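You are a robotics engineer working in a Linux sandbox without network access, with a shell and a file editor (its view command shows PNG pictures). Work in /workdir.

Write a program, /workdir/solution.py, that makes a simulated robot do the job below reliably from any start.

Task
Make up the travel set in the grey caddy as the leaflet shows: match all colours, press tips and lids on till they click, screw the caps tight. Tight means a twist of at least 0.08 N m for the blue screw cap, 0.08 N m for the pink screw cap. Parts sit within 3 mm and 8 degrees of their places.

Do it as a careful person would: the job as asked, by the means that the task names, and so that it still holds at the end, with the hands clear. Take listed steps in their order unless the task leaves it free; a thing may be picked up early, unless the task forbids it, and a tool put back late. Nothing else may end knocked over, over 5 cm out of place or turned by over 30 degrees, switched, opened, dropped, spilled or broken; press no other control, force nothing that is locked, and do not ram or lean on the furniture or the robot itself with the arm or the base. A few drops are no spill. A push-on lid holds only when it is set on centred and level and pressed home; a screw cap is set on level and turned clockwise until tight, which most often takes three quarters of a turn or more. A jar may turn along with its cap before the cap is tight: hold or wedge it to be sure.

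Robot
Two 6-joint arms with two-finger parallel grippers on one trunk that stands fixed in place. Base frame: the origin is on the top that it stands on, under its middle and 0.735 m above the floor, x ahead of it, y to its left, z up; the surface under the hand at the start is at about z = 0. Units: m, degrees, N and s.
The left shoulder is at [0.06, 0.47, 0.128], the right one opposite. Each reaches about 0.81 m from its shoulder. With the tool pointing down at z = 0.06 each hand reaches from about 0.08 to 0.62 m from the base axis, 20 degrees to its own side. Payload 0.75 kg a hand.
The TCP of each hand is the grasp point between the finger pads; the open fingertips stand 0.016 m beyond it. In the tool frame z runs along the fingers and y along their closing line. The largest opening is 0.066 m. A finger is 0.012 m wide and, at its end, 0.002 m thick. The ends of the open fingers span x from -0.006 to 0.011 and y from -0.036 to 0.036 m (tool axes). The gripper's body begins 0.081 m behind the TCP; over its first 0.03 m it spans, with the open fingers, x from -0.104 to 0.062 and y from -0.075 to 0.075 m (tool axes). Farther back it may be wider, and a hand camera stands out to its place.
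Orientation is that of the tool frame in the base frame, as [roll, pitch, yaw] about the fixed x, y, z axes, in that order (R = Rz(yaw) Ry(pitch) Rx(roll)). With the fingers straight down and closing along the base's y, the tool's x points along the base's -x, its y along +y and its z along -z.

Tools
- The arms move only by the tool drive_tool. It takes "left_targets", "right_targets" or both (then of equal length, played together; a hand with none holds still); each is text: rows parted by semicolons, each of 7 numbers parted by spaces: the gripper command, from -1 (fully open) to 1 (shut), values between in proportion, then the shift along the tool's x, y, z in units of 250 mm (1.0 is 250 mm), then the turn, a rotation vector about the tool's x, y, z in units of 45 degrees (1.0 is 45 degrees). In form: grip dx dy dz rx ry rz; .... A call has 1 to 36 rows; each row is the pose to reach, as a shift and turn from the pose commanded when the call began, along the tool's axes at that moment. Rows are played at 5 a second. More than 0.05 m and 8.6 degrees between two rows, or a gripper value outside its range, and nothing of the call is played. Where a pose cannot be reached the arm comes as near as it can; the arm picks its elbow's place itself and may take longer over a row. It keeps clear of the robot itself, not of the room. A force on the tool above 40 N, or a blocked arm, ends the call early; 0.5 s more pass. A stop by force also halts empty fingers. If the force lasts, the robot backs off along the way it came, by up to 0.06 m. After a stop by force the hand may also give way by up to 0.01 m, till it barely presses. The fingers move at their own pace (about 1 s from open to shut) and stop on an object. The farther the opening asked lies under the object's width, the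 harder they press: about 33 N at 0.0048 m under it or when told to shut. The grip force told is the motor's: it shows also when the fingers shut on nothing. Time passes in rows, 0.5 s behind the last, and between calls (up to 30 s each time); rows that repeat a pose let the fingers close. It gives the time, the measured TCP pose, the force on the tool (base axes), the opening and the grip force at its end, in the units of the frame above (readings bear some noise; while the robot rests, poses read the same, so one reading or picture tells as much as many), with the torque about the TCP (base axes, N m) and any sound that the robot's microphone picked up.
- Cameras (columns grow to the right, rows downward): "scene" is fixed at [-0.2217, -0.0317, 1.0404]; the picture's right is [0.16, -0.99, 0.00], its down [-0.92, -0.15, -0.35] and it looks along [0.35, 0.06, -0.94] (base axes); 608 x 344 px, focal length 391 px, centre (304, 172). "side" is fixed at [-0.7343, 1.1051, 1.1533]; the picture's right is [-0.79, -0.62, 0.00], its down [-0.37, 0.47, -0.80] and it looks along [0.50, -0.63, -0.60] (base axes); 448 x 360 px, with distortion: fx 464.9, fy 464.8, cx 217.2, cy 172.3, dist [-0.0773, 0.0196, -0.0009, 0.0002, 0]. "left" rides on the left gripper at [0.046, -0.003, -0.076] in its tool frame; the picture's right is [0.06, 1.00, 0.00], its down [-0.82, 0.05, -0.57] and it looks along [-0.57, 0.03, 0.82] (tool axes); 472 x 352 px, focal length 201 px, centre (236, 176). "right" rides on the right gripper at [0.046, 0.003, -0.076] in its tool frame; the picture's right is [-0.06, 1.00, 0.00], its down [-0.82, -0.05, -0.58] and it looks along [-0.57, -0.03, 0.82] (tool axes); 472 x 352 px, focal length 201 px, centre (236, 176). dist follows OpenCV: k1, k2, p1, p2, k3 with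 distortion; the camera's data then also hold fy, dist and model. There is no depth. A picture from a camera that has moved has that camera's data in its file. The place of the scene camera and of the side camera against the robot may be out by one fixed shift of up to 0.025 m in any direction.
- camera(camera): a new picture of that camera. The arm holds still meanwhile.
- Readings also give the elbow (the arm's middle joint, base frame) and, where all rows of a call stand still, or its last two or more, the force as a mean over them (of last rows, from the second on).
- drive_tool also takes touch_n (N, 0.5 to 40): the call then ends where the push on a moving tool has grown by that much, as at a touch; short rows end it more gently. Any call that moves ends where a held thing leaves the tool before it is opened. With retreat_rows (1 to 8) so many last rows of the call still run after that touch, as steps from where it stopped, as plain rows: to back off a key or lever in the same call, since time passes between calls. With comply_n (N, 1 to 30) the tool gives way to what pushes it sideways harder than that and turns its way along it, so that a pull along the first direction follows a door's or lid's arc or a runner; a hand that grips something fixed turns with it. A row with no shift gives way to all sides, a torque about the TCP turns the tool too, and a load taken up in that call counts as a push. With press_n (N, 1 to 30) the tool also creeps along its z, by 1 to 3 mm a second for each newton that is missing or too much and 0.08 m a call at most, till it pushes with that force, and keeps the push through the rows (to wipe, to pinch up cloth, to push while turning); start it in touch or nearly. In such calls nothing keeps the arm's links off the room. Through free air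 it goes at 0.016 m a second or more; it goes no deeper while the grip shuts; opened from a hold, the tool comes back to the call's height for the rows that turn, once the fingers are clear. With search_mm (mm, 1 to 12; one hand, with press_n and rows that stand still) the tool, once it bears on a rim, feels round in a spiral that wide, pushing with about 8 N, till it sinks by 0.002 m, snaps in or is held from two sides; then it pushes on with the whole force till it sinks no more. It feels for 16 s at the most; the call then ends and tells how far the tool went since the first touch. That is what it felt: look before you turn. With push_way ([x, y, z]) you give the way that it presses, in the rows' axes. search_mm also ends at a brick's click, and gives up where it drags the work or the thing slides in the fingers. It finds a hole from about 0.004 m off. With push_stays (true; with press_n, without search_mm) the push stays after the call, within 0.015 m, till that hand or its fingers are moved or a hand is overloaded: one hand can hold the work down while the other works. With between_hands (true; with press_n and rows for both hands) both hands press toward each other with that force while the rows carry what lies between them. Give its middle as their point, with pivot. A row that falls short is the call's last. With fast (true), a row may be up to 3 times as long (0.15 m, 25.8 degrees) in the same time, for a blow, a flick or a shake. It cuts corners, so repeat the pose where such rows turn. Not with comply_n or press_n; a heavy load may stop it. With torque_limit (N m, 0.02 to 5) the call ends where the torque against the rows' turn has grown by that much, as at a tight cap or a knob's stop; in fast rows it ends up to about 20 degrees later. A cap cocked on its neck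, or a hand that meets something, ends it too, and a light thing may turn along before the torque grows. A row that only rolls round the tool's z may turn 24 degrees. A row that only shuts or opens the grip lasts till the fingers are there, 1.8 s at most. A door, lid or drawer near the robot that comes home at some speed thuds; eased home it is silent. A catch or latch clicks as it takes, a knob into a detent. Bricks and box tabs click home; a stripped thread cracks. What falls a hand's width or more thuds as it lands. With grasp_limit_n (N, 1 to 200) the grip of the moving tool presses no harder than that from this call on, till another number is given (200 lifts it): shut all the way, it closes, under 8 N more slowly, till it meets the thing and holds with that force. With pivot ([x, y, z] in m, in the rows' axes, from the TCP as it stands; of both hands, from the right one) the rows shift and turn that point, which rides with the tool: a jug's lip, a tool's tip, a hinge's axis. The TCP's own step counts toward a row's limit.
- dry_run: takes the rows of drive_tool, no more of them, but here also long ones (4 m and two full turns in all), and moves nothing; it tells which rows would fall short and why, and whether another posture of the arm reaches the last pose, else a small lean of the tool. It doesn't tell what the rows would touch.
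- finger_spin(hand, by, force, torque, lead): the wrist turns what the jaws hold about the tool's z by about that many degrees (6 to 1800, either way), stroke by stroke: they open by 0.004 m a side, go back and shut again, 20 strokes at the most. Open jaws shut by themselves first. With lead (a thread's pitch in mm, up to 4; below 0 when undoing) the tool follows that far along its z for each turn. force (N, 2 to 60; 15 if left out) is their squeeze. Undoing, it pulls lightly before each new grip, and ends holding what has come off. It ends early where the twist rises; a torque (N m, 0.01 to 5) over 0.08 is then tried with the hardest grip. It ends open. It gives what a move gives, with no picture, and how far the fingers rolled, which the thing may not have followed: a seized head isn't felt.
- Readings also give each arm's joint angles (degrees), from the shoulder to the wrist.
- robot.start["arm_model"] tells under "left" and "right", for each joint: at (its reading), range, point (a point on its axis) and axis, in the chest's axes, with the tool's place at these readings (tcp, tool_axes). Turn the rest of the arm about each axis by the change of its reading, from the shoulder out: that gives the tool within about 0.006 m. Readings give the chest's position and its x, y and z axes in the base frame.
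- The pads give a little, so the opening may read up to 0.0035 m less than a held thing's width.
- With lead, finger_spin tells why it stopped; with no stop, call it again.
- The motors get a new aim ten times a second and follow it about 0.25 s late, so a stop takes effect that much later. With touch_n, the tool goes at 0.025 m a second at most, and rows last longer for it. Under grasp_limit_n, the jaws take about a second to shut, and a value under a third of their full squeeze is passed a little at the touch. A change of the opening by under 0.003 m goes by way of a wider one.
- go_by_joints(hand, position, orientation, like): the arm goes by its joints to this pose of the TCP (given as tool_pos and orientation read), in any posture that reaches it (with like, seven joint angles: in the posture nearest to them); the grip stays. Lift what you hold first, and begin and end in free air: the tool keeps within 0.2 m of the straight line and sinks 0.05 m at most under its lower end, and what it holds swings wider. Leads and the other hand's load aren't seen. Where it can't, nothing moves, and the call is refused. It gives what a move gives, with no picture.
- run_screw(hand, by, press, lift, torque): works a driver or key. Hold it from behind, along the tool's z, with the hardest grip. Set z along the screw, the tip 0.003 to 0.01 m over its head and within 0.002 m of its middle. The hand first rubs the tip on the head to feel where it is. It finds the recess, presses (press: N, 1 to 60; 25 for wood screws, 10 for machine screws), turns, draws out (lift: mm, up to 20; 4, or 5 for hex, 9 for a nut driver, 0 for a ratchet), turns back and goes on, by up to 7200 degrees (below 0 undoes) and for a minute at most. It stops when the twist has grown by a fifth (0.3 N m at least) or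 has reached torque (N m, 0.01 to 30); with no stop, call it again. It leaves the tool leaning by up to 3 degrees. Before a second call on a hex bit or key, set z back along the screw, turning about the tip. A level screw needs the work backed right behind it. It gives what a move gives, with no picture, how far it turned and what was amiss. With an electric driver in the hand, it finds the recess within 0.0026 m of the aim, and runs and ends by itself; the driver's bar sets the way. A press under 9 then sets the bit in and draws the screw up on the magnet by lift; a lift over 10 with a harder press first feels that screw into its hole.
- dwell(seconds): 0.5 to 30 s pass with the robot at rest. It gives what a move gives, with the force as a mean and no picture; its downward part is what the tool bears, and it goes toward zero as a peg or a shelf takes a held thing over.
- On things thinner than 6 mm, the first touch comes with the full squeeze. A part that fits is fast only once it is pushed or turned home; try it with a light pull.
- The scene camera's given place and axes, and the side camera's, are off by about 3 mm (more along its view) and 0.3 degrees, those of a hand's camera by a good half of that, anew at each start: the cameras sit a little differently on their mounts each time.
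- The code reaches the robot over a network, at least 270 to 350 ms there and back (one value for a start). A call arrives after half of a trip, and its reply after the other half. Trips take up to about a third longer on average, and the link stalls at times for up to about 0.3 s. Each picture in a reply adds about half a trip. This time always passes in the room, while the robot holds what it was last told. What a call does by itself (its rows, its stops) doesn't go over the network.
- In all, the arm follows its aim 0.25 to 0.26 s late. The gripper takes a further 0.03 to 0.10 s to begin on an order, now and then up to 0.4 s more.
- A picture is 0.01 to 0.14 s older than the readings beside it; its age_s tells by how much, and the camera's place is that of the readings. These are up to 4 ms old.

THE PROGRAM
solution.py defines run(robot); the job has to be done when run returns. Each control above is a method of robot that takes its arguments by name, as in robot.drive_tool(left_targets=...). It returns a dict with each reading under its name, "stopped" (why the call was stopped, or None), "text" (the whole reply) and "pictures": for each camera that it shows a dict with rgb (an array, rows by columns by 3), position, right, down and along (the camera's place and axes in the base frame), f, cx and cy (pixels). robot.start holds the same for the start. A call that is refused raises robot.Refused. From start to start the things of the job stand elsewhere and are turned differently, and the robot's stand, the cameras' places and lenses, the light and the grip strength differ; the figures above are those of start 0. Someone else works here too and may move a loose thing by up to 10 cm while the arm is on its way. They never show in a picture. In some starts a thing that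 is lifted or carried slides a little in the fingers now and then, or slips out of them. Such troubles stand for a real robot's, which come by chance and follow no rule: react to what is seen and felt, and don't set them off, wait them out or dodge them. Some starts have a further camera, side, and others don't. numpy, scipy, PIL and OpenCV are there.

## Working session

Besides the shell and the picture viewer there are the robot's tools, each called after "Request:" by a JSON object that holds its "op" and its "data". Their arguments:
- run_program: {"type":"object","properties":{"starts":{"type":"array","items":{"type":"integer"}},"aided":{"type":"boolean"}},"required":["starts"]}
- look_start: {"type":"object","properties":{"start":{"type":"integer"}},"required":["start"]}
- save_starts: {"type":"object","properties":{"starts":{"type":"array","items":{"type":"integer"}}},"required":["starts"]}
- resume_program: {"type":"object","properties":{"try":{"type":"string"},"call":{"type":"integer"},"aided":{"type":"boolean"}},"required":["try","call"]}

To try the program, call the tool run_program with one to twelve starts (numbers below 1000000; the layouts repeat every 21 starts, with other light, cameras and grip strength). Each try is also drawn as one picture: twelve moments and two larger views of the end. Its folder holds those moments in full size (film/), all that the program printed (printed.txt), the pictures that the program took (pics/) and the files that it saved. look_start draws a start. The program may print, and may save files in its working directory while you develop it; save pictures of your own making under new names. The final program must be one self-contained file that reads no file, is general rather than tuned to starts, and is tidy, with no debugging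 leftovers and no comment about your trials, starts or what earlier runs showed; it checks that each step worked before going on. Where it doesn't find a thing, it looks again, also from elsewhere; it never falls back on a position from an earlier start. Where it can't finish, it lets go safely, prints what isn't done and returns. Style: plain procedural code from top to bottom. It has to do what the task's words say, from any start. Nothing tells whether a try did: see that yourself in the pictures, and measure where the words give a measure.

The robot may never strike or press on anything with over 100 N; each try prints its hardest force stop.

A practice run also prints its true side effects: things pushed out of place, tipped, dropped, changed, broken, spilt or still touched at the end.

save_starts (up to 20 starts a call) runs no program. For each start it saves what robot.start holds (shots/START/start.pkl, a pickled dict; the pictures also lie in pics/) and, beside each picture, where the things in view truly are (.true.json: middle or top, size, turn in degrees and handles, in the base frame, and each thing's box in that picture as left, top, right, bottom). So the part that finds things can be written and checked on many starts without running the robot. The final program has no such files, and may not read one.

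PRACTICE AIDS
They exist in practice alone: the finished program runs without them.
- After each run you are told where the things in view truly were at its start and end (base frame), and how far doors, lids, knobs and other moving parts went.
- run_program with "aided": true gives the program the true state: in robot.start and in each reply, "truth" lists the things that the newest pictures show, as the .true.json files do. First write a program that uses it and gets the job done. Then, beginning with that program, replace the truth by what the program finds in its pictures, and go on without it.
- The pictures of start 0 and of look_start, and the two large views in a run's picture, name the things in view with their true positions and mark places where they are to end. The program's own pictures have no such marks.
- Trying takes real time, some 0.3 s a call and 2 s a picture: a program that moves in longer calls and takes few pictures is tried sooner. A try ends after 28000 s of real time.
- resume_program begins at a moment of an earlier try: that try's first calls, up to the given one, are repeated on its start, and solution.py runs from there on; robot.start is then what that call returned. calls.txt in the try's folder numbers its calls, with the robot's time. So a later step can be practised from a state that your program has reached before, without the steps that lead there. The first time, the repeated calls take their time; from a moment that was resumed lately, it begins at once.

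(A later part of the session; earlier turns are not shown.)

```bash
cd /workdir; sed -n '78,108p;162,200p' runs/030_start122/dbg.txt | cut -c1-250
```

```text
[106 186] PLAN blue tip cost=8.63 effort=2.41 hand=left slant=1.88 spin=0.00 opening=0.03 release=0.02 turn=4.71 stop=[328.5 362.0 9.4 104.0] (0 8 4 14.50) from [179.9 57.9 6.9] 104.07
[106 186] SHOVE None
[108 200]   caddy False 0.89 175.74 [0.3 0.5 0.5 0.2 -0.1 0.0]
[108 200]   review blue tip 0.81 37.19 [-0.3 -0.1 0.1]
[108 200]   review applicator 0.00 0.00 [0.0 0.0 0.0]
[110 202]   loose blue tip 0.77 45.92 [0.4 0.5 0.1 -0.1 -0.1 0.4] tilt 104.00
[112 205]   loose blue tip 0.75 94.28 [0.1 0.1 -0.3 -0.0 -0.0 0.2] tilt 104.00
[113 207]     trim [0.0 -0.2 0.4] [-0.0 -0.0 -0.2]
[114 207]   loose blue tip 0.73 145.65 [0.2 0.2 0.5 0.0 0.1 -0.6] tilt 103.98
[115 209]   gripped 13.20
[115 209]   hold [-1.0 0.0 -1.5 -0.2 -0.2 0.1]
[116 209]   held blue tip 0.44 31.73 [0.0 -0.0 -0.0 -0.0 -0.0 -0.0]
[119 215]   held blue tip 0.51 36.69 [-0.0 -0.1 0.0 0.0 -0.0 0.1]
[121 218]   down [-0.4 -0.1 18.7 0.1 0.2 0.3] 0.80
[122 220]   down [0.3 0.5 7.6 0.2 0.1 0.1] 1.40
[123 222]   down [-0.2 -1.0 3.0 -0.2 0.3 0.1] 1.00
[124 223]   down [-0.4 -0.9 1.6 -0.2 0.2 0.2] 10.10
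[128 228]   review blue tip 0.74 43.57 [0.6 -3.3 0.2]
[128 228] ==  blue tip loose
[128 228] PLAN blue tip cost=4.21 effort=1.80 hand=left slant=1.26 spin=0.00 opening=0.03 release=0.02 turn=5.76 (0 17 2 11) from [340.6 356.9 6.7] 104.01
[128 228] SHOVE None
[130 230]   review blue tip 0.93 40.46 [-1.2 -0.6 0.2]
[132 233]   loose blue tip 0.89 50.63 [0.0 0.4 0.8 -0.0 -0.2 -0.0] tilt 103.97
[134 235]   loose blue tip 0.82 102.58 [0.2 0.0 0.6 -0.0 0.1 -0.1] tilt 104.05
[135 237]     trim [-0.6 0.2 -0.1] [0.1 0.0 0.0]
[136 237]   loose blue tip 0.82 158.12 [0.2 0.0 0.8 0.0 0.1 0.1] tilt 104.13
[137 239]   gripped 9.50
[137 239]   hold [1.2 -0.0 -1.5 -0.1 0.3 -0.0]
[138 239]   held blue tip 0.70 45.41 [0.3 -0.1 0.0 -0.0 0.1 0.2]
[139 242] TROUBLE blue tip the blue tip has slipped out
[141 245] ==  pink tip loose
[189 316] PLAN blue tip cost=10.53 effort=0.31 hand=left slant=-1.88 spin=3.14 opening=0.03 release=0.02 turn=-1.57 stop=[92.5 228.9 17.4 104.0] (0 17 2 11) from [245.2 372.8 6.3] 104.02
[189 316] SHOVE None
[191 327]   review blue tip 0.84 41.48 [1.0 -1.8 0.2]
[193 329]   loose blue tip 0.95 49.87 [-0.1 0.4 0.8 -0.1 0.2 0.6] tilt 103.97
[195 331]   loose blue tip 0.81 89.86 [0.1 0.2 -0.4 0.0 0.0 -0.1] tilt 103.95
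[196 334]     trim [0.3 0.4 1.0] [-0.1 -0.3 0.1]
[197 334]   loose blue tip 0.72 126.88 [-0.2 0.2 0.5 0.0 -0.0 -0.1] tilt 103.95
[197 334]     trim [0.2 0.3 1.5] [-0.0 -0.3 0.0]
[198 335]     trim [0.1 0.4 -1.1] [0.1 0.1 -0.1]
[200 337]   loose blue tip 0.77 134.22 [0.2 -0.0 -0.5 -0.0 0.0 0.2] tilt 103.91
[201 339]   gripped 9.50
[201 339]   hold [-1.1 0.0 -1.7 0.2 -0.5 0.1]
[202 339]   held blue tip 0.57 31.60 [-0.7 -0.2 -0.1 0.0 -0.0 -0.1]
[205 346]   held blue tip 0.71 39.40 [-0.7 -0.1 -0.0 0.0 -0.0 -0.1]
[205 346]   review blue cap 1.00 18.33 [-0.3 0.8 0.1]
[205 346]   review pink cap 0.95 37.93 [1.7 0.8 -1.4]
[205 346]   review applicator 0.00 0.00 [0.0 0.0 0.0]
[207 350]   down [0.4 -0.5 17.4 0.6 0.1 0.2] 0.10
[208 351]   down [-0.3 -0.0 6.8 0.5 0.0 -0.1] 1.90
[209 353]   down [-0.4 0.8 2.9 0.2 0.0 -0.1] 1.40
[210 354]   down [-0.2 0.7 -0.3 0.2 0.0 -0.1] 1.60
[211 356]   down [-0.1 0.4 -0.7 0.1 -0.0 -0.1] 9.00
[215 360]   review blue tip 0.88 45.96 [-0.9 -0.7 -0.1]
[215 360] ==  blue tip loose
[215 360] PLAN blue tip cost=4.17 effort=1.76 hand=left slant=1.26 spin=0.00 opening=0.03 release=0.02 turn=5.76 (0 17 2 11) from [99.2 219.3 14.4] 103.88
[215 360] SHOVE None
[217 364]   review blue tip 0.90 43.47 [-1.3 -0.8 0.3]
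[217 364]   review blue cap 1.00 26.93 [-1.9 -0.3 0.2]
[217 364]   review pink cap 0.98 61.96 [-3.0 -0.9 -0.7]
[217 364]   review applicator 1.00 4.57 [-0.0 -0.2 -0.0]
[219 367]   loose blue tip 0.90 51.23 [0.3 0.4 0.8 -0.1 -0.0 -0.1] tilt 103.96
[221 369]   loose blue tip 0.82 105.62 [0.2 -0.3 0.9 0.1 0.1 0.1] tilt 104.08
[222 371]     trim [-0.4 0.7 0.7] [0.0 0.1 -0.2]
[223 372]     trim [0.1 0.1 -0.0] [0.1 0.0 -0.1]
[224 372]   loose blue tip 0.78 149.51 [0.1 0.1 0.3 0.1 0.1 -0.0] tilt 104.16
[225 375]   gripped 0.00
[225 375] TROUBLE blue tip the fingers have missed the blue tip
[226 376]    > drive_tool heard: thud, thud, thud
[227 378] ==  blue tip lost
```

```bash
cd /workdir; cat src/6_plan.py; cat t57.py | head -30
```

```text
# ---------------------------------------------------------------- planning grasps

FINGERTIP, PAD_MIDDLE = 16 * MM, 2.5 * MM
ROUND, SQUARE, DIAGONAL = tuple(range(0, 360, 15)), (0, 90, 180, 270), (45, 135, 225, 315)
CROSSWISE = tuple(spin for spin in ROUND if not 45 < spin % 180 < 135)
# Where each kind of part may be pinched: x, z, how far behind the fingertips, the width there, and the closing lines about its axis.
PINCHES = {'bottle': ((0, 38, 7, 26, SQUARE), (0, 34, 4, 26, SQUARE), (0, 34, 4, 32.5, DIAGONAL)),
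           'tip': ((0, 15.5, 3, 11, ROUND), (0, 17, 2, 11, ROUND), (0, 8, 4, 14.5, ROUND)),
           'cap': ((0, 21, 8, 23, ROUND), (0, 19, 4, 23, ROUND)),
           'lid': ((0, 6.5, 4, 29, ROUND), (0, 5.5, 1.5, 29, ROUND)),
           'case': ((18, 14, 2.5, 24, CROSSWISE), (-18, 14, 2.5, 24, CROSSWISE)),
           'mirror': ((0, 33, 7, 4, (0, 180)), (0, 45, 7, 4, (0, 180)), (0, 38, -1, 48, (90, 270))),
           'applicator': ((0, 36, 6, 12, ROUND), (0, 36, 2, 12, ROUND))}
SLANTS = np.arange(-168, 169, 12) * DEG
# A mirror that has fallen flat may go in any of these ways round.
MIRROR_TWINS = shift(z=0.029) @ turn(X, np.pi * np.array([0, 0, 1, 1])) @ turn(Z, np.pi * np.array([0, 1, 0, 1])) @ shift(z=-0.029)
# What it costs to set a part down on the way and take it anew.
DETOUR = 2.0


def hold_of(pinch, slant, spin):
    """A part's pose in the tool frame."""
    x, z, inset = np.array(pinch[:3]) * MM
    return shift(PAD_MIDDLE, 0, FINGERTIP - inset) @ turn(Y, np.pi + slant) @ turn(Z, -spin) @ shift(-x, 0, -z)


def comfort(hand, tools, opening, things, leeway=0.0):
    """For each series of tool poses, a cost that grows near limits and obstacles (inf: impossible)."""
    q = joints_for(hand, tools)
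    spare = np.minimum(q - JOINT_RANGE[0], JOINT_RANGE[1] - q) / DEG
    cost = (np.clip(1 - spare / [12, 12, 28, 20, 25, 15], 0, 1) ** 2).sum(-1).max(-1) * 3
    cost[~(spare + leeway / 2 > [4, 4, 6, 4, 4, 4]).all((-1, -2))] = np.inf
    cost[~(abs(np.diff(q, axis=-2)) < 35 * DEG).all((-1, -2))] = np.inf
    body = {name: frame for name, frame in things.items() if name in FURNITURE and name != 'table' or name == 'leaflet'}
    floor = {name: frame for name, frame in things.items() if name in ('table', 'caddy', *HOLDERS)}
    rest = {name: frame for name, frame in things.items() if name not in body and name not in floor}
    for group, least, ample in ((floor, -0.3, 2.5), (rest, 1, 7), (body, 3, 16), (None, 0, 18)):
        good = np.isfinite(cost)
        if good.any():
            flat = q[good].reshape(-1, 6)
            if group is None:
                gaps = self_clearance(hand, flat, opening, home(other_hand(hand)), ample * MM)
            else:
                gaps = clearance(hand, flat, opening, group, None, ample * MM)
            gaps = gaps.reshape(good.sum(), -1).min(1) / MM
            cost[good] += np.where(gaps + leeway < least, np.inf, 3 * ((ample - gaps) / (ample - least)) ** 2)
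    return cost


def cheapest(hand, tools, openings, things, leeway=0.0):
    """Cost of each series of tool poses with the best of the openings (each with its own cost), and that opening."""
    costs = np.array([comfort(hand, tools, opening, things, leeway) + extra for opening, extra in openings])
    return costs.min(0), np.array(openings)[costs.argmin(0), 0]


def approach(grasp):
    """Tool poses on the way to a grasp, from the last look on, and up again."""
    return np.stack([grasp @ shift(z=-0.04), grasp @ shift(z=-0.018), grasp, raised(grasp, 0.025), raised(grasp, 0.06)], -3)


def grasps_of(name, frame, hand, things, leeway=0.0):
    """The ways in which the hand can take a part that lies so."""
    grasps, twins = [], MIRROR_TWINS if name == 'mirror' and abs(frame[Z, Z]) < 0.7 else [pose()]
    for twin, (rank, pinch) in product(twins, enumerate(PINCHES[kind(name)])):
        width, spins = pinch[3] * MM, np.array(pinch[4]) * DEG
        finger = FINGER_BALLS + [0, width / 2, 0, 0]
        balls = np.vstack([finger, finger * [1, -1, 1, 1], HAND_BALLS])
        holds = hold_of(pinch, SLANTS[:, None], spins)
        tools = frame @ twin @ inverse(holds)
        fits = (tools[..., Z, Z] < -0.45) & (abs(tools[..., Z, Y]) < 0.4)
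        fits[fits] = (depth_outside(name, holds[fits], balls[:, :3]) - balls[:, 3]).min(-1) > -0.6 * MM
        tools = tools[fits]
        tight = -(depth_outside(name, holds[fits], balls[:, :3] + [0, 0, 0.002]) - balls[:, 3]).min(-1) / MM
        costs, openings = cheapest(hand, approach(tools), ((width + 0.018, 0), (width + 0.011, 0.6), (width + 0.006, 1.8)), things, leeway)
        costs += (lean(tools @ turn(X, np.pi)) / (40 * DEG)) ** 2 + (tools[:, Z, Y] / 0.2) ** 2 + 0.3 * rank ** 3 + np.clip(tight - 0.6, 0, 1)
        for tried_name, tried_tool in session['tried']:
            near = length((tools - tried_tool)[:, :3].reshape(-1, 12) * ([1, 1, 1, 30] * 3))
            costs += 3 * (tried_name == name) * np.exp(-(near / 0.7) ** 2)
        for cost, opening, slant, spin in zip(costs, openings, *np.nonzero(fits)):
            if np.isfinite(cost):
                grasps.append({'cost': cost, 'effort': cost + leeway, 'hand': hand, 'pinch': pinch, 'slant': SLANTS[slant],
                               'spin': spins[spin], 'opening': opening, 'twin': twin})
    return grasps


def best_plan(name, grasps, goal, depth, things):
    """The best of the grasps for setting the part down at the goal, coming from depth above it; None if none will do."""
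    step = SYMMETRY.get(kind(name), 15) * DEG
    known, best = {}, None
    for grasp in sorted(grasps, key=lambda grasp: grasp['cost']):
        cost = grasp['cost'] + ((grasp['slant'] - 4 * DEG) / (45 * DEG)) ** 2 * (depth > 0)
        if best and cost >= best['cost'] or depth > 0 and abs(grasp['slant']) > 90 * DEG:
            continue
        spin = (grasp['spin'] + 1e-6) % step
        key = grasp['hand'], grasp['pinch'], grasp['slant'], round(spin, 3)
        if key not in known:
            width, turns = grasp['pinch'][3] * MM, np.arange(0, 359 * DEG, step)
            tools = goal @ turn(Z, turns) @ inverse(hold_of(grasp['pinch'], grasp['slant'], spin))
            series = np.stack([raised(tools, height) for height in (0, depth / 2 + 0.01, depth + 0.025, depth + 0.06)], 1)
            costs, releases = cheapest(grasp['hand'], series, ((width + 0.01, 0), (width + 0.005, 0.5)), things)
            costs += (tools[:, Z, Y] / 0.2) ** 2 + (depth == 0) * (lean(tools @ turn(X, np.pi)) / (40 * DEG)) ** 2
            known[key] = costs.min(), releases[costs.argmin()], turns[costs.argmin()]
        extra, release, turned = known[key]
        if cost + extra < (best['cost'] if best else np.inf):
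            best = {**grasp, 'cost': cost + extra, 'release': release, 'turn': turned + spin - grasp['spin']}
    return best


def free_spots(name, hand, shared=False):
    """Open, level places that the hand reaches with ease, or that lie toward the other hand; the best first."""
    grid = np.mgrid[0.0:0.44:0.02, -0.1 if shared else 0.08:0.44:0.02, 0:1].reshape(3, -1).T * [1, SIDE[hand], 1]
    around = ground(grid[:, None] + rotated(turn(Z, np.arange(0, 360, 30) * DEG), [0.045, 0, 0]))
    grid[:, Z] = around.max(1)
    room = distance(grid + 0.012 * UP, all_but(name, 'table', *HOLDERS), 0.1)
    level = (np.ptp(around, axis=1) == 0) & (distance(grid + 0.004 * UP, all_but(name, 'table'), 0.01) > 0.003)
    for board in HOLDERS:
        if board in place:
            posts = mapped(place[board], np.c_[SHAPES[board]['blocks'][1:, :2], np.zeros(3)])
            level &= length((grid[:, None] - posts)[..., :2]).min(1) > 0.05
    awkward = length(grid - SHOULDER[other_hand(hand)]) if shared else 0.4 * abs(length((grid - SHOULDER[hand])[:, :2]) - 0.3)
    merit = room - awkward - ~level
    spots = []
    for k in np.argsort(-merit):
        if len(spots) < 2 and level[k] and room[k] > 0.04 and all(length(grid[k] - spot) > 0.08 for spot in spots):
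            spots.append(grid[k])
    return spots


def resting_poses(name, spot):
    """The ways in which a part can be left on this spot."""
    frames = []
    for tilt in RESTS[kind(name)][0][:2]:
        span = 360 if tilt or name == 'case' else 1
        frames += list(turn(Z, np.arange(0, span, 40) * DEG) @ turn(X, tilt * DEG) @ shift(*-SHAPES[name]['centre']))
    return [shift(*spot) @ raised(frame, -mapped(frame, SHAPES[name]['hull'])[:, Z].min()) for frame in frames]


def plan_for(name, aside=False):
    """How to bring the part to its seat or, where that is awkward, first to a better place (its 'stop'); None if there is no way."""
    if kind(name) not in SYMMETRY:
        axis = place[name][:3, Z]
        place[name] = shift(*place[name][:3, 3]) @ turn(Z, np.arctan2(axis[Y], axis[X])) @ turn(Y, lean(place[name]))
    things, detour = all_but(name), DETOUR * (1 + 2 * session['moved'].count(name))
    seat, depth = None if aside else seat_of(name), SEATS[name][2] * MM
    # A part that seems to lie a little above or under the ground is on it, so the fingers have that much room.
    frame = dropped(name, place[name])
    frame = frame if abs(frame - place[name])[Z, 3] < 0.0045 else place[name]
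    for leeway in (0, 2, 4.5):
        grasps = {hand: grasps_of(name, frame, hand, things, leeway) for hand in HANDS}
        best = None if aside else best_plan(name, grasps['left'] + grasps['right'], seat, depth, things)
        for hand in sorted(HANDS, key=lambda hand: -SIDE[hand] * place[name][Y, 3]):
            if not grasps[hand] or best and best['cost'] < min(grasp['cost'] for grasp in grasps[hand]) + detour:
                continue
            spots = free_spots(name, hand) + free_spots(name, hand, shared=True)[:session['moved'].count(name)]
            for stop in (stop for spot in spots for stop in resting_poses(name, spot)):
                first = best_plan(name, grasps[hand], stop, 0, things)
                if not first or best and first['cost'] + detour > best['cost']:
                    continue
                second = {'cost': 0} if aside else (best_plan(name, grasps_of(name, stop, hand, things), seat, depth, things)
                                                    or best_plan(name, grasps_of(name, stop, other_hand(hand), things), seat, depth, things))
                cost = first['cost'] + detour + (second['cost'] if second else 30)
                if not best or cost < best['cost']:
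                    best = {**first, 'cost': cost, 'stop': stop}
        if best:
            return best
    return None


def pushers(name, way):
    """Costs, hands and tool poses with which the shut fingertips stand right behind the part, ready to push it this way."""
    frame, things = dropped(name, place[name]), all_but(name)
    spots = mapped(frame, SHAPES[name]['hull'][::3]) - 0.004 * way - 0.002 * UP
    spots[:, Z] = np.maximum(spots[:, Z], ground(spots) + 0.002)
    spots = spots[(distance(spots + 0.002 * UP, {**things, name: frame}, 0.01) > 0.002)
                  & (depth_outside(name, frame, spots + 0.007 * way + 0.002 * UP) < 0)]
    levers = spots - middle_of(name, frame)
    costs = (np.cross(levers, way)[:, Z] / 0.012) ** 2 + ((spots[:, Z] - ground(spots)) / 0.009) ** 2
    yaw, pitch, roll = np.mgrid[0:360:45, -25:26:25, -25:26:25].reshape(3, -1)
    attitudes = pointing_down(0, 0, 0, yaw + np.arctan2(way[Y], way[X]) / DEG, pitch, roll) @ shift(-PAD_MIDDLE, 0, -FINGERTIP)
    tools = pose(position=spots)[:, None] @ attitudes
    costs = costs[:, None] + (pitch ** 2 + roll ** 2) / 35 ** 2 + 0.5 * (yaw % 180 != 90)
    balls = np.vstack([FINGER_BALLS, FINGER_BALLS * [1, -1, 1, 1]])
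    fits = (distance(mapped(tools, balls[:, :3]), {**things, name: frame}, 0.02) - balls[:, 3]).min(-1, initial=1) > -0.5 * MM
    tools, costs = tools[fits], costs[fits]
    series = np.stack([raised(tools, 0.04), raised(tools, 0.015), tools, shift(*0.015 * way) @ tools], 1)
    options = [(cost, hand, tool) for hand in HANDS for cost, tool in zip(costs + comfort(hand, series, SHUT, things, 2), tools)]
    return sorted((option for option in options if np.isfinite(option[0])), key=lambda option: option[0])


def plan_shove(name, limit):
    """The hand, tool pose and step that push a hemmed-in part toward where it can be taken; None if all that costs over the limit."""
    if limit < 2 or name in HELD_UPRIGHT and lean(place[name]) < 30 * DEG:
        return None
    things, best = all_but(name), (limit, None)
    hull = mapped(dropped(name, place[name]), SHAPES[name]['hull']) + 0.002 * UP
    touch = np.clip(distance(hull, things, 0.01).min(), -3 * MM, 0) - 0.5 * MM
    for way in rotated(turn(Z, heading(place['caddy']) + np.arange(0, 360, 15) * DEG), [1, 0, 0]):
        steps = np.arange(0.005, 0.125, 0.005)[:, None] * way
        steps = steps[np.cumprod(distance(hull + steps[:, None], things, 0.01).min(1) > touch, dtype=bool)][3::4]
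        for cost, hand, tool in pushers(name, way)[:1] if len(steps) else ():
            cost += 2 * sum(tried == name and length((tool - other)[:3, 3]) < 0.012 for tried, other in session['tried'])
            reached = np.isfinite(comfort(hand, (pose(position=steps) @ tool)[:, None], SHUT, things, 2))
            for step in steps[np.cumprod(reached, dtype=bool)]:
                effort = cost + length(step) / 0.02
                grasps = grasps_of(name, dropped(name, shift(*step) @ place[name]), hand, things) if effort < best[0] else []
                effort = min([effort + grasp['cost'] for grasp in grasps] + [cost + 22 - length(step) / 0.015])
                best = min(best, (effort, (hand, tool, step)), key=lambda option: option[0])
    return best[1]


def overhead(hand, tool, opening):
    """Joint angles above this tool pose: clear of any part, as far as the arm can rise there."""
    low = clearance(hand, joints_for(hand, tool), opening, {'table': pose()}, load_of(hand), SAFE_HEIGHT)[0]
    tools = raised(tool, (SAFE_HEIGHT - low) * np.linspace(1, 0, 6))
    good = np.isfinite(comfort(hand, tools[:, None], opening, all_but(arms[hand]['part'])))
    return joints_for(hand, tools[good.argmax() if good.any() else -1])


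def viewpoints(point, taken):
    """Hands and joint angles for a look at the point; the best come first, and differ most from the views taken."""
    yaw, pitch, roll = np.mgrid[0:360:30, -25:26:25, -25:26:25].reshape(3, -1)
    tools = pointing_down(*point, yaw, pitch, roll) @ shift(0.026, 0, -0.14)
    tools = raised(tools, np.maximum(SAFE_HEIGHT + 0.025 - tools[:, Z, 3], 0))
    options = []
    for hand in HANDS:
        q, cameras = joints_for(hand, tools), tools @ arms[hand]['mount']
        costs = comfort(hand, tools[:, None], OPEN, place) + 0.3 * abs(q - arms[hand]['q']).max(1) + (not parked(other_hand(hand)))
        for view in taken:
            costs += 3 * np.exp(-(length(cameras[:, :3, 3] - view['camera'][:3, 3]) / 0.1) ** 2)
        for k in np.flatnonzero(np.isfinite(costs)):
            options.append((costs[k] + 5 * hidden({'camera': cameras[k]}, point[None] + 0.03 * UP, all_but(*SEATS))[0], hand, q[k]))
    return [option[1:] for option in sorted(options, key=lambda option: option[0])]
import sys;sys.path.insert(0,'dev')
from snap import *
import solution as S
S.dbg=lambda *a:0
# t57.py name run:call ... : raw and overlay crops
name=sys.argv[1];ims=[]
for a in sys.argv[2:]:
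    run,c=a.split(':');run='019_start'+run if len(run)<3 else run;v=at(S,run,int(c))
    for d in (0,1):
        im=patch_of(S,v,name,S.place[name],250,draw=d);cv2.putText(im,a[-7:],(4,16),0,0.5,(0,255,255),2);ims.append(im)
sheet(ims,6)
```

```bash
cd /workdir; export OMP_NUM_THREADS=1; sed -n '134,141p;221,228p' runs/030_start122/calls.txt | cut -c1-200; python3 t57.py "blue tip" 030_start122:136 030_start122:138 030_start122:200 030_start122:202 030_start122:221 030_start122:224 2>&1 | tail -3
```

```text
134 235.3 s camera
135 237.0 s drive_tool
136 237.4 s camera
137 239.2 s drive_tool
138 239.6 s camera
139 241.6 s drive_tool
140 242.8 s drive_tool
141 244.7 s drive_tool
221 369.3 s camera
222 371.2 s drive_tool
223 372.5 s drive_tool
224 373.1 s camera
225 374.9 s drive_tool
226 376.3 s drive_tool
227 378.2 s drive_tool
228 380.0 s drive_tool
```

View /workdir/v/a.png

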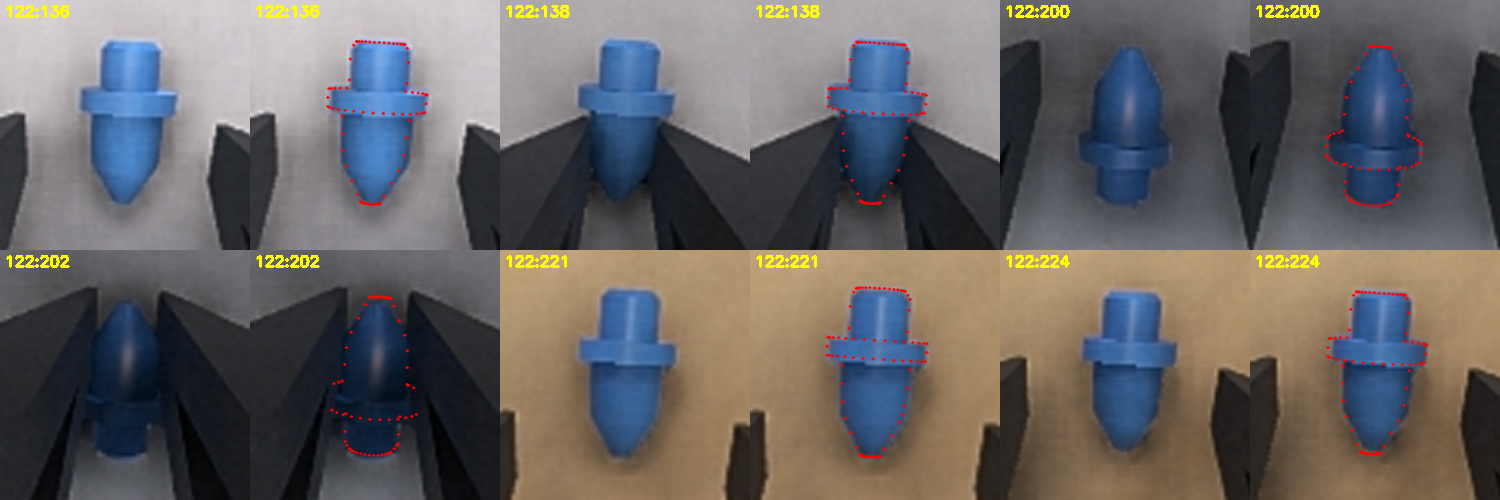

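```bash
cd /workdir; cat src/3_move.py; cat t99.py
```

```text
# ---------------------------------------------------------------- moving

OPEN, SHUT = 0.066, 0.0005
# The fingers and what they hold cross the table above this height, clear of any part.
SAFE_HEIGHT = 0.105
STIFFNESS = np.array([43, 250, 230, 10, 55, 10.0])
FRICTION_BAND = np.array([0.27, 0.56, 0.35, 0.07, 0.07, 0.33]) * DEG
FLEX = np.array([0, -0.01, -0.06, -0.17, -0.17, 0]) * DEG

# Per hand: q (joints as read), aim (joints as commanded), width, error and flex (true joints less those read),
# base (the arm's shift on its stand), mount (the camera on the tool), part (what it holds) and hold (that part's pose in the tool frame).
arms = {}
session = {}


class Trouble(Exception):
    """A step cannot go on as planned."""


def true_joints(hand, q):
    return q + arms[hand]['error'] + arms[hand]['flex'] * weight_torques(hand, q)


def tool_pose(hand, q=None):
    return arms[hand]['base'] @ forward(hand, true_joints(hand, arms[hand]['q'] if q is None else q))


def joints_for(hand, tool):
    """The readings at which the tool truly has this pose."""
    q = backward(hand, inverse(arms[hand]['base']) @ tool) - arms[hand]['error']
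    return q - arms[hand]['flex'] * weight_torques(hand, q)


def read_pose(reply, hand):
    return pose(Rotation.from_euler('xyz', reply[hand + '_orientation'], degrees=True).as_matrix(), reply[hand + '_tool_pos'])


def listen(reply):
    """The tip or lid at work is fast when it is heard to snap, and has come out again when it is heard to pop."""
    heard = ''.join(line for line in reply['text'].splitlines() if line.startswith('heard'))
    name = session['work'].replace('cap', 'tip')
    if 'snap' in heard and kind(name) in SNAPPING:
        session['fast'].add(name)
    if 'pop' in heard and name in session['fast']:
        session['fast'].remove(name)
        status[name] = 'lost' if status[name] == 'done' else status[name]
    return reply


def note(reply):
    for hand in HANDS:
        arm = arms[hand]
        q = backward(hand, read_pose(reply, hand))
        coarse = np.delete(reply[hand + '_joint angles'], 2) * DEG
        arm['q'] = q if (abs(q - coarse) < 2 * DEG).all() else coarse
        arm['width'], arm['push'] = reply[hand + '_grip_width'], reply[hand + '_ft_force'][Z]
        arm['twist'] = -read_pose(reply, hand)[:3, Z] @ reply[hand + '_torque']
        arm['sure'] &= not reply['stopped']
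        if arm['part']:
            place[arm['part']] = tool_pose(hand) @ arm['hold']
    return listen(reply)


def resting_aim(hand, q, way):
    """The command that brings the soft joints to rest at q when they come along the given way."""
    sag = (np.array([0, -0.7, 0.55, 0, 0, 0]) + [0, 0.235, 0, 0, 0, 0] * weight_torques(hand, q)) * DEG
    return q - sag + arms[hand]['bias'] + FRICTION_BAND * np.clip(way / (0.03 * DEG), -1, 1)


def renew_aim(hand):
    """Rows count from the commanded pose; where that is not surely known, it is set anew."""
    arm = arms[hand]
    arm['bias'] = np.zeros(6)
    arm['aim'] = resting_aim(hand, arm['q'], 0)
    tool = forward(hand, arm['aim'])
    try:
        note(session['robot'].go_by_joints(hand=hand, position=tool[:3, 3].tolist(), like=np.insert(arm['q'] / DEG, 2, 0).tolist(),
                                           orientation=Rotation.from_matrix(tool[:3, :3]).as_euler('xyz', degrees=True).tolist()))
        arm['sure'] = True
    except session['robot'].Refused:
        pass


def as_rows(hand, start, aims, openings):
    steps = inverse(forward(hand, start)) @ forward(hand, aims)
    grips = np.clip(1 - 2 * np.broadcast_to(openings, len(aims)) / OPEN, -1, 1)
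    rows = np.c_[grips, steps[:, :3, 3] / 0.25, Rotation.from_matrix(steps[:, :3, :3]).as_rotvec(degrees=True) / 45]
    return ';'.join(' '.join('%.6f' % value for value in row) for row in rows)


def holding(hand):
    return arms[hand]['width'] > 0.4 * arms[hand]['grip']


def play(hand, aims, opening=None, fast=False):
    """Drives the hand through these commands, one a row where the steps allow it."""
    arm = arms[hand]
    if opening is not None:
        arm['opening'] = opening
    if not within_range(np.array(aims), -2 * DEG).all() or abs(np.diff([arm['aim'], *aims], axis=0)).max() > 60 * DEG:
        raise Trouble('the %s arm cannot reach there' % hand)
    stride, swing = (0.13, 24 * DEG) if fast else (0.04, 8.2 * DEG)
    rows = []
    for last, aim in zip([arm['aim'], *aims], aims):
        step = offset(forward(hand, aim), forward(hand, last))
        rows += list(np.linspace(last, aim, 2 + int(max(length(step[:3]) / stride, length(step[3:]) / swing)))[1:])
    for first in range(0, len(rows), 36):
        batch = np.array(rows[first:first + 36])
        try:
            reply = note(session['robot'].drive_tool(**{hand + '_targets': as_rows(hand, arm['aim'], batch, arm['opening'])}, fast=fast))
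        except session['robot'].Refused as refusal:
            raise Trouble('the %s arm refused a move: %s' % (hand, refusal))
        arm['aim'] = batch[-1]
        if reply['stopped'] or 'out of reach' in reply['text']:
            arm.update(aim=resting_aim(hand, arm['q'], 0), sure=False)
            raise Trouble('the %s arm was stopped: %s' % (hand, reply['stopped'] or 'out of reach'))
        if arm['part'] and not holding(hand):
            raise Trouble('the %s has slipped out' % arm['part'])


def stay(hand, opening=None):
    play(hand, [arms[hand]['aim']], opening)


def rows_along(hand, corners, stride, swing):
    """Commands along straight joint moves, with the tool's steps under stride and swing, easing into each corner."""
    aims = []
    for a, b in zip(corners, corners[1:]):
        share = np.linspace(0, 1, 41)
        tools = forward(hand, a + (b - a) * share[:, None])
        turns = Rotation.from_matrix(np.swapaxes(tools[:-1, :3, :3], 1, 2) @ tools[1:, :3, :3]).magnitude()
        effort = np.maximum(length(np.diff(tools[:, :3, 3], axis=0)) / stride, turns / swing)
        effort = np.r_[0, np.cumsum(np.maximum(effort, abs(b - a).max() / 40 / (1.5 * swing)) + 1e-9)]
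        count = int(np.ceil(effort[-1] + 0.2))
        marks = np.r_[np.arange(1, count + 1) / count * max(effort[-1] - 0.2, 0.8 * effort[-1]), effort[-1]]
        aims += list(a + (b - a) * np.interp(marks, effort, share)[:, None])
    return aims


def body_balls(hand, q, opening):
    """Centres and radii of balls that fill the arm at these joint angles; the fingers' come first."""
    upper, fore, _, _, tool = links(hand, q)
    finger = FINGER_BALLS + [0, opening / 2, 0, 0]
    groups = ((tool, np.vstack([finger, finger * [1, -1, 1, 1], HAND_BALLS])), (fore, FORE_BALLS), (upper, UPPER_BALLS))
    return (np.concatenate([mapped(frame, balls[:, :3]) for frame, balls in groups], -2),
            np.concatenate([balls[:, 3] for _, balls in groups]))


def other_hand(hand):
    return HANDS[1 - HANDS.index(hand)]


def clearance(hand, q, opening, things, load=None, limit=0.03):
    """Least gap, up to the limit, that the arm and its load (name, pose in the tool) leave to the things at each row of q."""
    q = np.atleast_2d(q)
    centres, radii = body_balls(hand, true_joints(hand, q), opening)
    centres, small = centres + arms[hand]['base'][:3, 3], radii < 0.02
    others = {name: frame for name, frame in things.items() if name != hand + ' base'}
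    gaps = [distance(centres[:, group], others, limit + radii[group].max()) - radii[group] for group in (small, ~small)]
    if load:
        gaps.append(distance(mapped(tool_pose(hand, q) @ load[1], SHAPES[load[0]]['hull']), others, limit))
    return np.minimum(np.hstack(gaps).min(1), limit)


def self_clearance(hand, q, opening, other_q, limit=0.03):
    """The same for the arm's own base and upper arm and for the other arm, which the robot shuns by its own readings."""
    centres, radii = body_balls(hand, np.atleast_2d(q), opening)
    far_centres, far_radii = body_balls(other_hand(hand), other_q, OPEN)
    own, on_hand = hand + ' base', 2 * len(FINGER_BALLS) + len(HAND_BALLS)
    big, far_big, bulk = radii > 0.007, far_radii > 0.007, slice(on_hand - len(HAND_BALLS), on_hand - 2)
    gaps = [distance(centres[:, :on_hand], {own: place[own]}, limit + 0.045) - radii[:on_hand] + 0.003,
            (length(centres[:, big, None] - far_centres[far_big]) - far_radii[far_big]).min(-1) - radii[big] - 0.02,
            (length(centres[:, bulk, None] - centres[:, None, -len(UPPER_BALLS):]) - UPPER_BALLS[:, 3]).min(-1) - radii[bulk]]
    return np.minimum(np.hstack(gaps).min(1), limit)


def load_of(hand):
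    return (arms[hand]['part'], arms[hand]['hold']) if arms[hand]['part'] else None


def plan_path(hand, start, goal, opening):
    """Corners of a free way in joint space, or None."""
    load, things, other_q = load_of(hand), all_but(arms[hand]['part']), arms[other_hand(hand)]['q']
    ends = np.array([start, goal])
    end_points = tool_pose(hand, ends)[:, :3, 3]

    def gaps(q):
        return np.array([clearance(hand, q, opening, things, load), self_clearance(hand, q, opening, other_q),
                         clearance(hand, q, opening, {'table': shift(z=SAFE_HEIGHT - 0.03)}, load)])

    end_gaps = gaps(ends)
    if end_gaps[:2, 1].min() < 0:
        return None

    def free(a, b, margin):
        if not within_range(b):
            return False
        count = int(np.ceil((abs(b - a) * [0.5, 0.55, 0.45, 0.25, 0.25, 0.12]).sum() / 0.015)) + 1
        q = np.linspace(a, b, count + 1)
        away = length(tool_pose(hand, q)[:, None, :3, 3] - end_points)
        return (gaps(q) >= np.minimum(margin, (end_gaps[:, None] - 0.003 + 0.12 * away).min(-1))).all()

    def lifted(q, rise, back=0.0):
        tool = tool_pose(hand, q)
        inward = unit(SHOULDER[hand] - tool[:3, 3]) * [1, 1, 0]
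        return joints_for(hand, shift(*(inward * back + [0, 0, rise])) @ tool)

    if free(start, goal, 0.025):
        return [start, goal]
    middle = (start + goal) / 2
    routes = [[lifted(middle, rise, back)] for rise, back in ((0.01, 0.06), (0.05, 0), (0.02, 0.12), (0.1, 0.03), (0.08, 0.1))]
    for height, back in ((0.13, 0), (0.17, 0.02), (0.22, 0.05)):
        first, last = ([lifted(q, height - point[Z], back)] * (point[Z] < height).item() for q, point in zip(ends, end_points))
        routes += [first + last, first + [lifted(middle, height - tool_pose(hand, middle)[Z, 3], 0.1)] + last]
    for margin in (0.02, 0.01):
        for vias in routes:
            corners = [start] + vias + [goal]
            if vias and all(free(a, b, margin) for a, b in zip(corners, corners[1:])):
                return corners
    # No simple way is free: ways are grown from both ends toward random poses till two of them meet.
    rng, grown = np.random.default_rng(0), [[[start]], [[goal]]]
    for count in range(240):
        via = (start, goal, start + (goal - start) * rng.uniform(0, 1, 6))[min(count % 6, 2)]
        via = via + rng.normal(0, count * DEG / 10, 6) * [1, 1, 1, 0, 1, 1]
        via = lifted(via, rng.uniform(0.13, 0.17 + count / 2000) - tool_pose(hand, via)[Z, 3], rng.uniform(-0.08, 0.12))
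        reached = [next((way + [via] for way in sorted(ways, key=lambda way: length(way[-1] - via) + 0.3 * len(way))[:3]
                         if free(way[-1], via, 0.01)), None) for ways in grown]
        if all(reached):
            return reached[0] + reached[1][-2::-1]
        for ways, way in zip(grown, reached):
            ways += [way] * bool(way)
    return None


def travel(hand, goal, opening=None):
    """Goes to these joint readings by a free way."""
    arm = arms[hand]
    if not arm['sure']:
        renew_aim(hand)
    width = arm['width'] if opening is None else max(opening, arm['width'])
    corners = plan_path(hand, arm['q'], goal, width) if within_range(goal) else None
    if corners is None:
        raise Trouble('there is no free way for the %s arm' % hand)
    arm['bias'] = np.zeros(6)
    aims = [arm['aim']] + [resting_aim(hand, b, b - a) for a, b in zip(corners, corners[1:])]
    play(hand, rows_along(hand, aims, *((0.045, 15 * DEG) if arm['part'] else (0.075, 19 * DEG))) + aims[-1:], opening, fast=True)
    arm['sure'] &= bool((abs(arm['q'] - goal) < 2.5 * DEG).all())


def follow(hand, q, opening=None, free=True):
    """Takes the joints through these readings; in free air it learns from where they come to rest."""
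    arm = arms[hand]
    start = arm['q']
    ways = np.diff(np.vstack([start, q]), axis=0) * len(q)
    aims = list(resting_aim(hand, q, ways))
    arm['target'] = q[-1]
    play(hand, aims + aims[-1:], opening)
    if free:
        moved = (abs(ways[-1]) > 0.03 * DEG) & (abs(q[-1] - arm['q']) < 1.5 * DEG)
        arm['bias'] = arm['bias'] + 0.55 * moved * (q[-1] - arm['q'])


def glide(hand, goal, speed=0.06, opening=None, free=True):
    """Moves the tool straight to the goal."""
    start = tool_pose(hand)
    step = offset(goal, start)
    count = int(np.ceil(max(length(step[:3]) / (0.2 * speed), length(step[3:]) / (5 * DEG), 1)))
    q = joints_for(hand, nudged(start, step * np.linspace(0, 1, count + 1)[:, None]))
    follow(hand, arms[hand]['q'] + q[1:] - q[0], opening, free)


def touching(hand):
    return arms[hand]['push'] > 4.5


def trim(hand, goal, point, tolerance, tries=4):
    """Brings a point that rides with the tool (in the tool frame) close to its place at the goal."""
    for _ in range(tries):
        tool = tool_pose(hand)
        miss = mapped(goal, point) - mapped(tool, point)
        dbg('    trim', miss / MM, offset(goal, tool)[3:] / DEG)
        if length(miss * [1, 1, 0.7]) < tolerance and length(offset(goal, tool)[3:]) < 1.3 * DEG or touching(hand):
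            break
        glide(hand, goal, 0.04)


def give(hand, frame, force):
    """How far the soft joints let the frame, which rides with the tool, yield to a force."""
    slopes = jacobian(hand, arms[hand]['q'], frame[:3, 3])
    return slopes @ (slopes[:3].T @ force / STIFFNESS)


def bear(hand, frame, force, rows):
    """Takes the held part toward this pose, and so far beyond that it pushes there with the force."""
    arm = arms[hand]
    q = joints_for(hand, frame @ inverse(arm['hold']))
    q = q + jacobian(hand, arm['q'], frame[:3, 3])[:3].T @ force / STIFFNESS
    aims = resting_aim(hand, np.linspace(arm['target'], q, rows + 1)[[*range(1, rows + 1), rows]], 3 * (q - arm['target']) / rows)
    arm['target'] = q
    play(hand, aims)


def home(hand):
    return joints_for(hand, pointing_down(0.27, 0.40 * SIDE[hand], 0.2, -20 * SIDE[hand]))


def parked(hand):
    return length(tool_pose(hand)[:3, 3] - tool_pose(hand, home(hand))[:3, 3]) < 0.05


def park(hand):
    if not parked(hand):
        travel(hand, home(hand))
import glob,re
for f in sorted(glob.glob('runs/02[0-9]*/dbg.txt')):
    L=open(f).read().split('\n')
    for i,l in enumerate(L):
        if 'PLAN' in l and ' tip ' in l and 'None' not in l and float(l.split()[-1])>30:
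            seg=[]
            for m in L[i+1:]:
                if '== ' in m or 'PLAN' in m: break
                seg.append(m)
            g=[m.split()[-1] for m in seg if 'gripped' in m];h=[m.split('hold')[1] for m in seg if ' hold ' in m];s=[m.split()[5] for m in seg if ' held ' in m]
            end='snap' if any('snap' in m for m in seg) else 'down' if any(' down ' in m for m in seg) else ''.join(m.split('TROUBLE')[1][:50] for m in seg if 'TROUBLE' in m)
            print(f[5:-8],l.split()[0],re.search(r'slant=\S+',l).group(),re.search(r'\(0 [^)]*\)',l).group(),l.split()[-1],g,h[0][:16] if h else '',s[:4],'hov',sum('hover' in m for m in seg),end)
```

```bash
cd /workdir; grep -n "tip" src/2_shapes.py | cut -c1-260; grep -n "FINGER_BALLS\|HAND_BALLS" -A2 src/2_shapes.py | head -30 | cut -c1-260
```

```text
19:    blocks = [(*at, *np.multiply(core, max(a[2], b[2]) if a[2] == b[2] else (a[2] + b[2]) / 2), a[0], b[0], a[1], b[1])
34:        corner, following = np.multiply(core, signs), np.multiply(core, (-signs[1], signs[0]))
132:    SHAPES[_colour + ' tip'] = shape(
189:FINGER_BALLS = finger_balls()
190:HAND_BALLS = np.array([(x, y, -92, 16) for x in (-9, 9) for y in (-63, -42, -21, 0, 21, 42, 63)]
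191-                      + [(x, y, z, 23) for x, z in ((-86, -116), (-66, -126)) for y in (-9, 9)]
192-                      + [(48, 0, -78, 16), (-42, 0, -130, 18), (-6, 0, -120, 36), (0, 0, -160, 40), (0, 0, -200, 42)]) * MM
```

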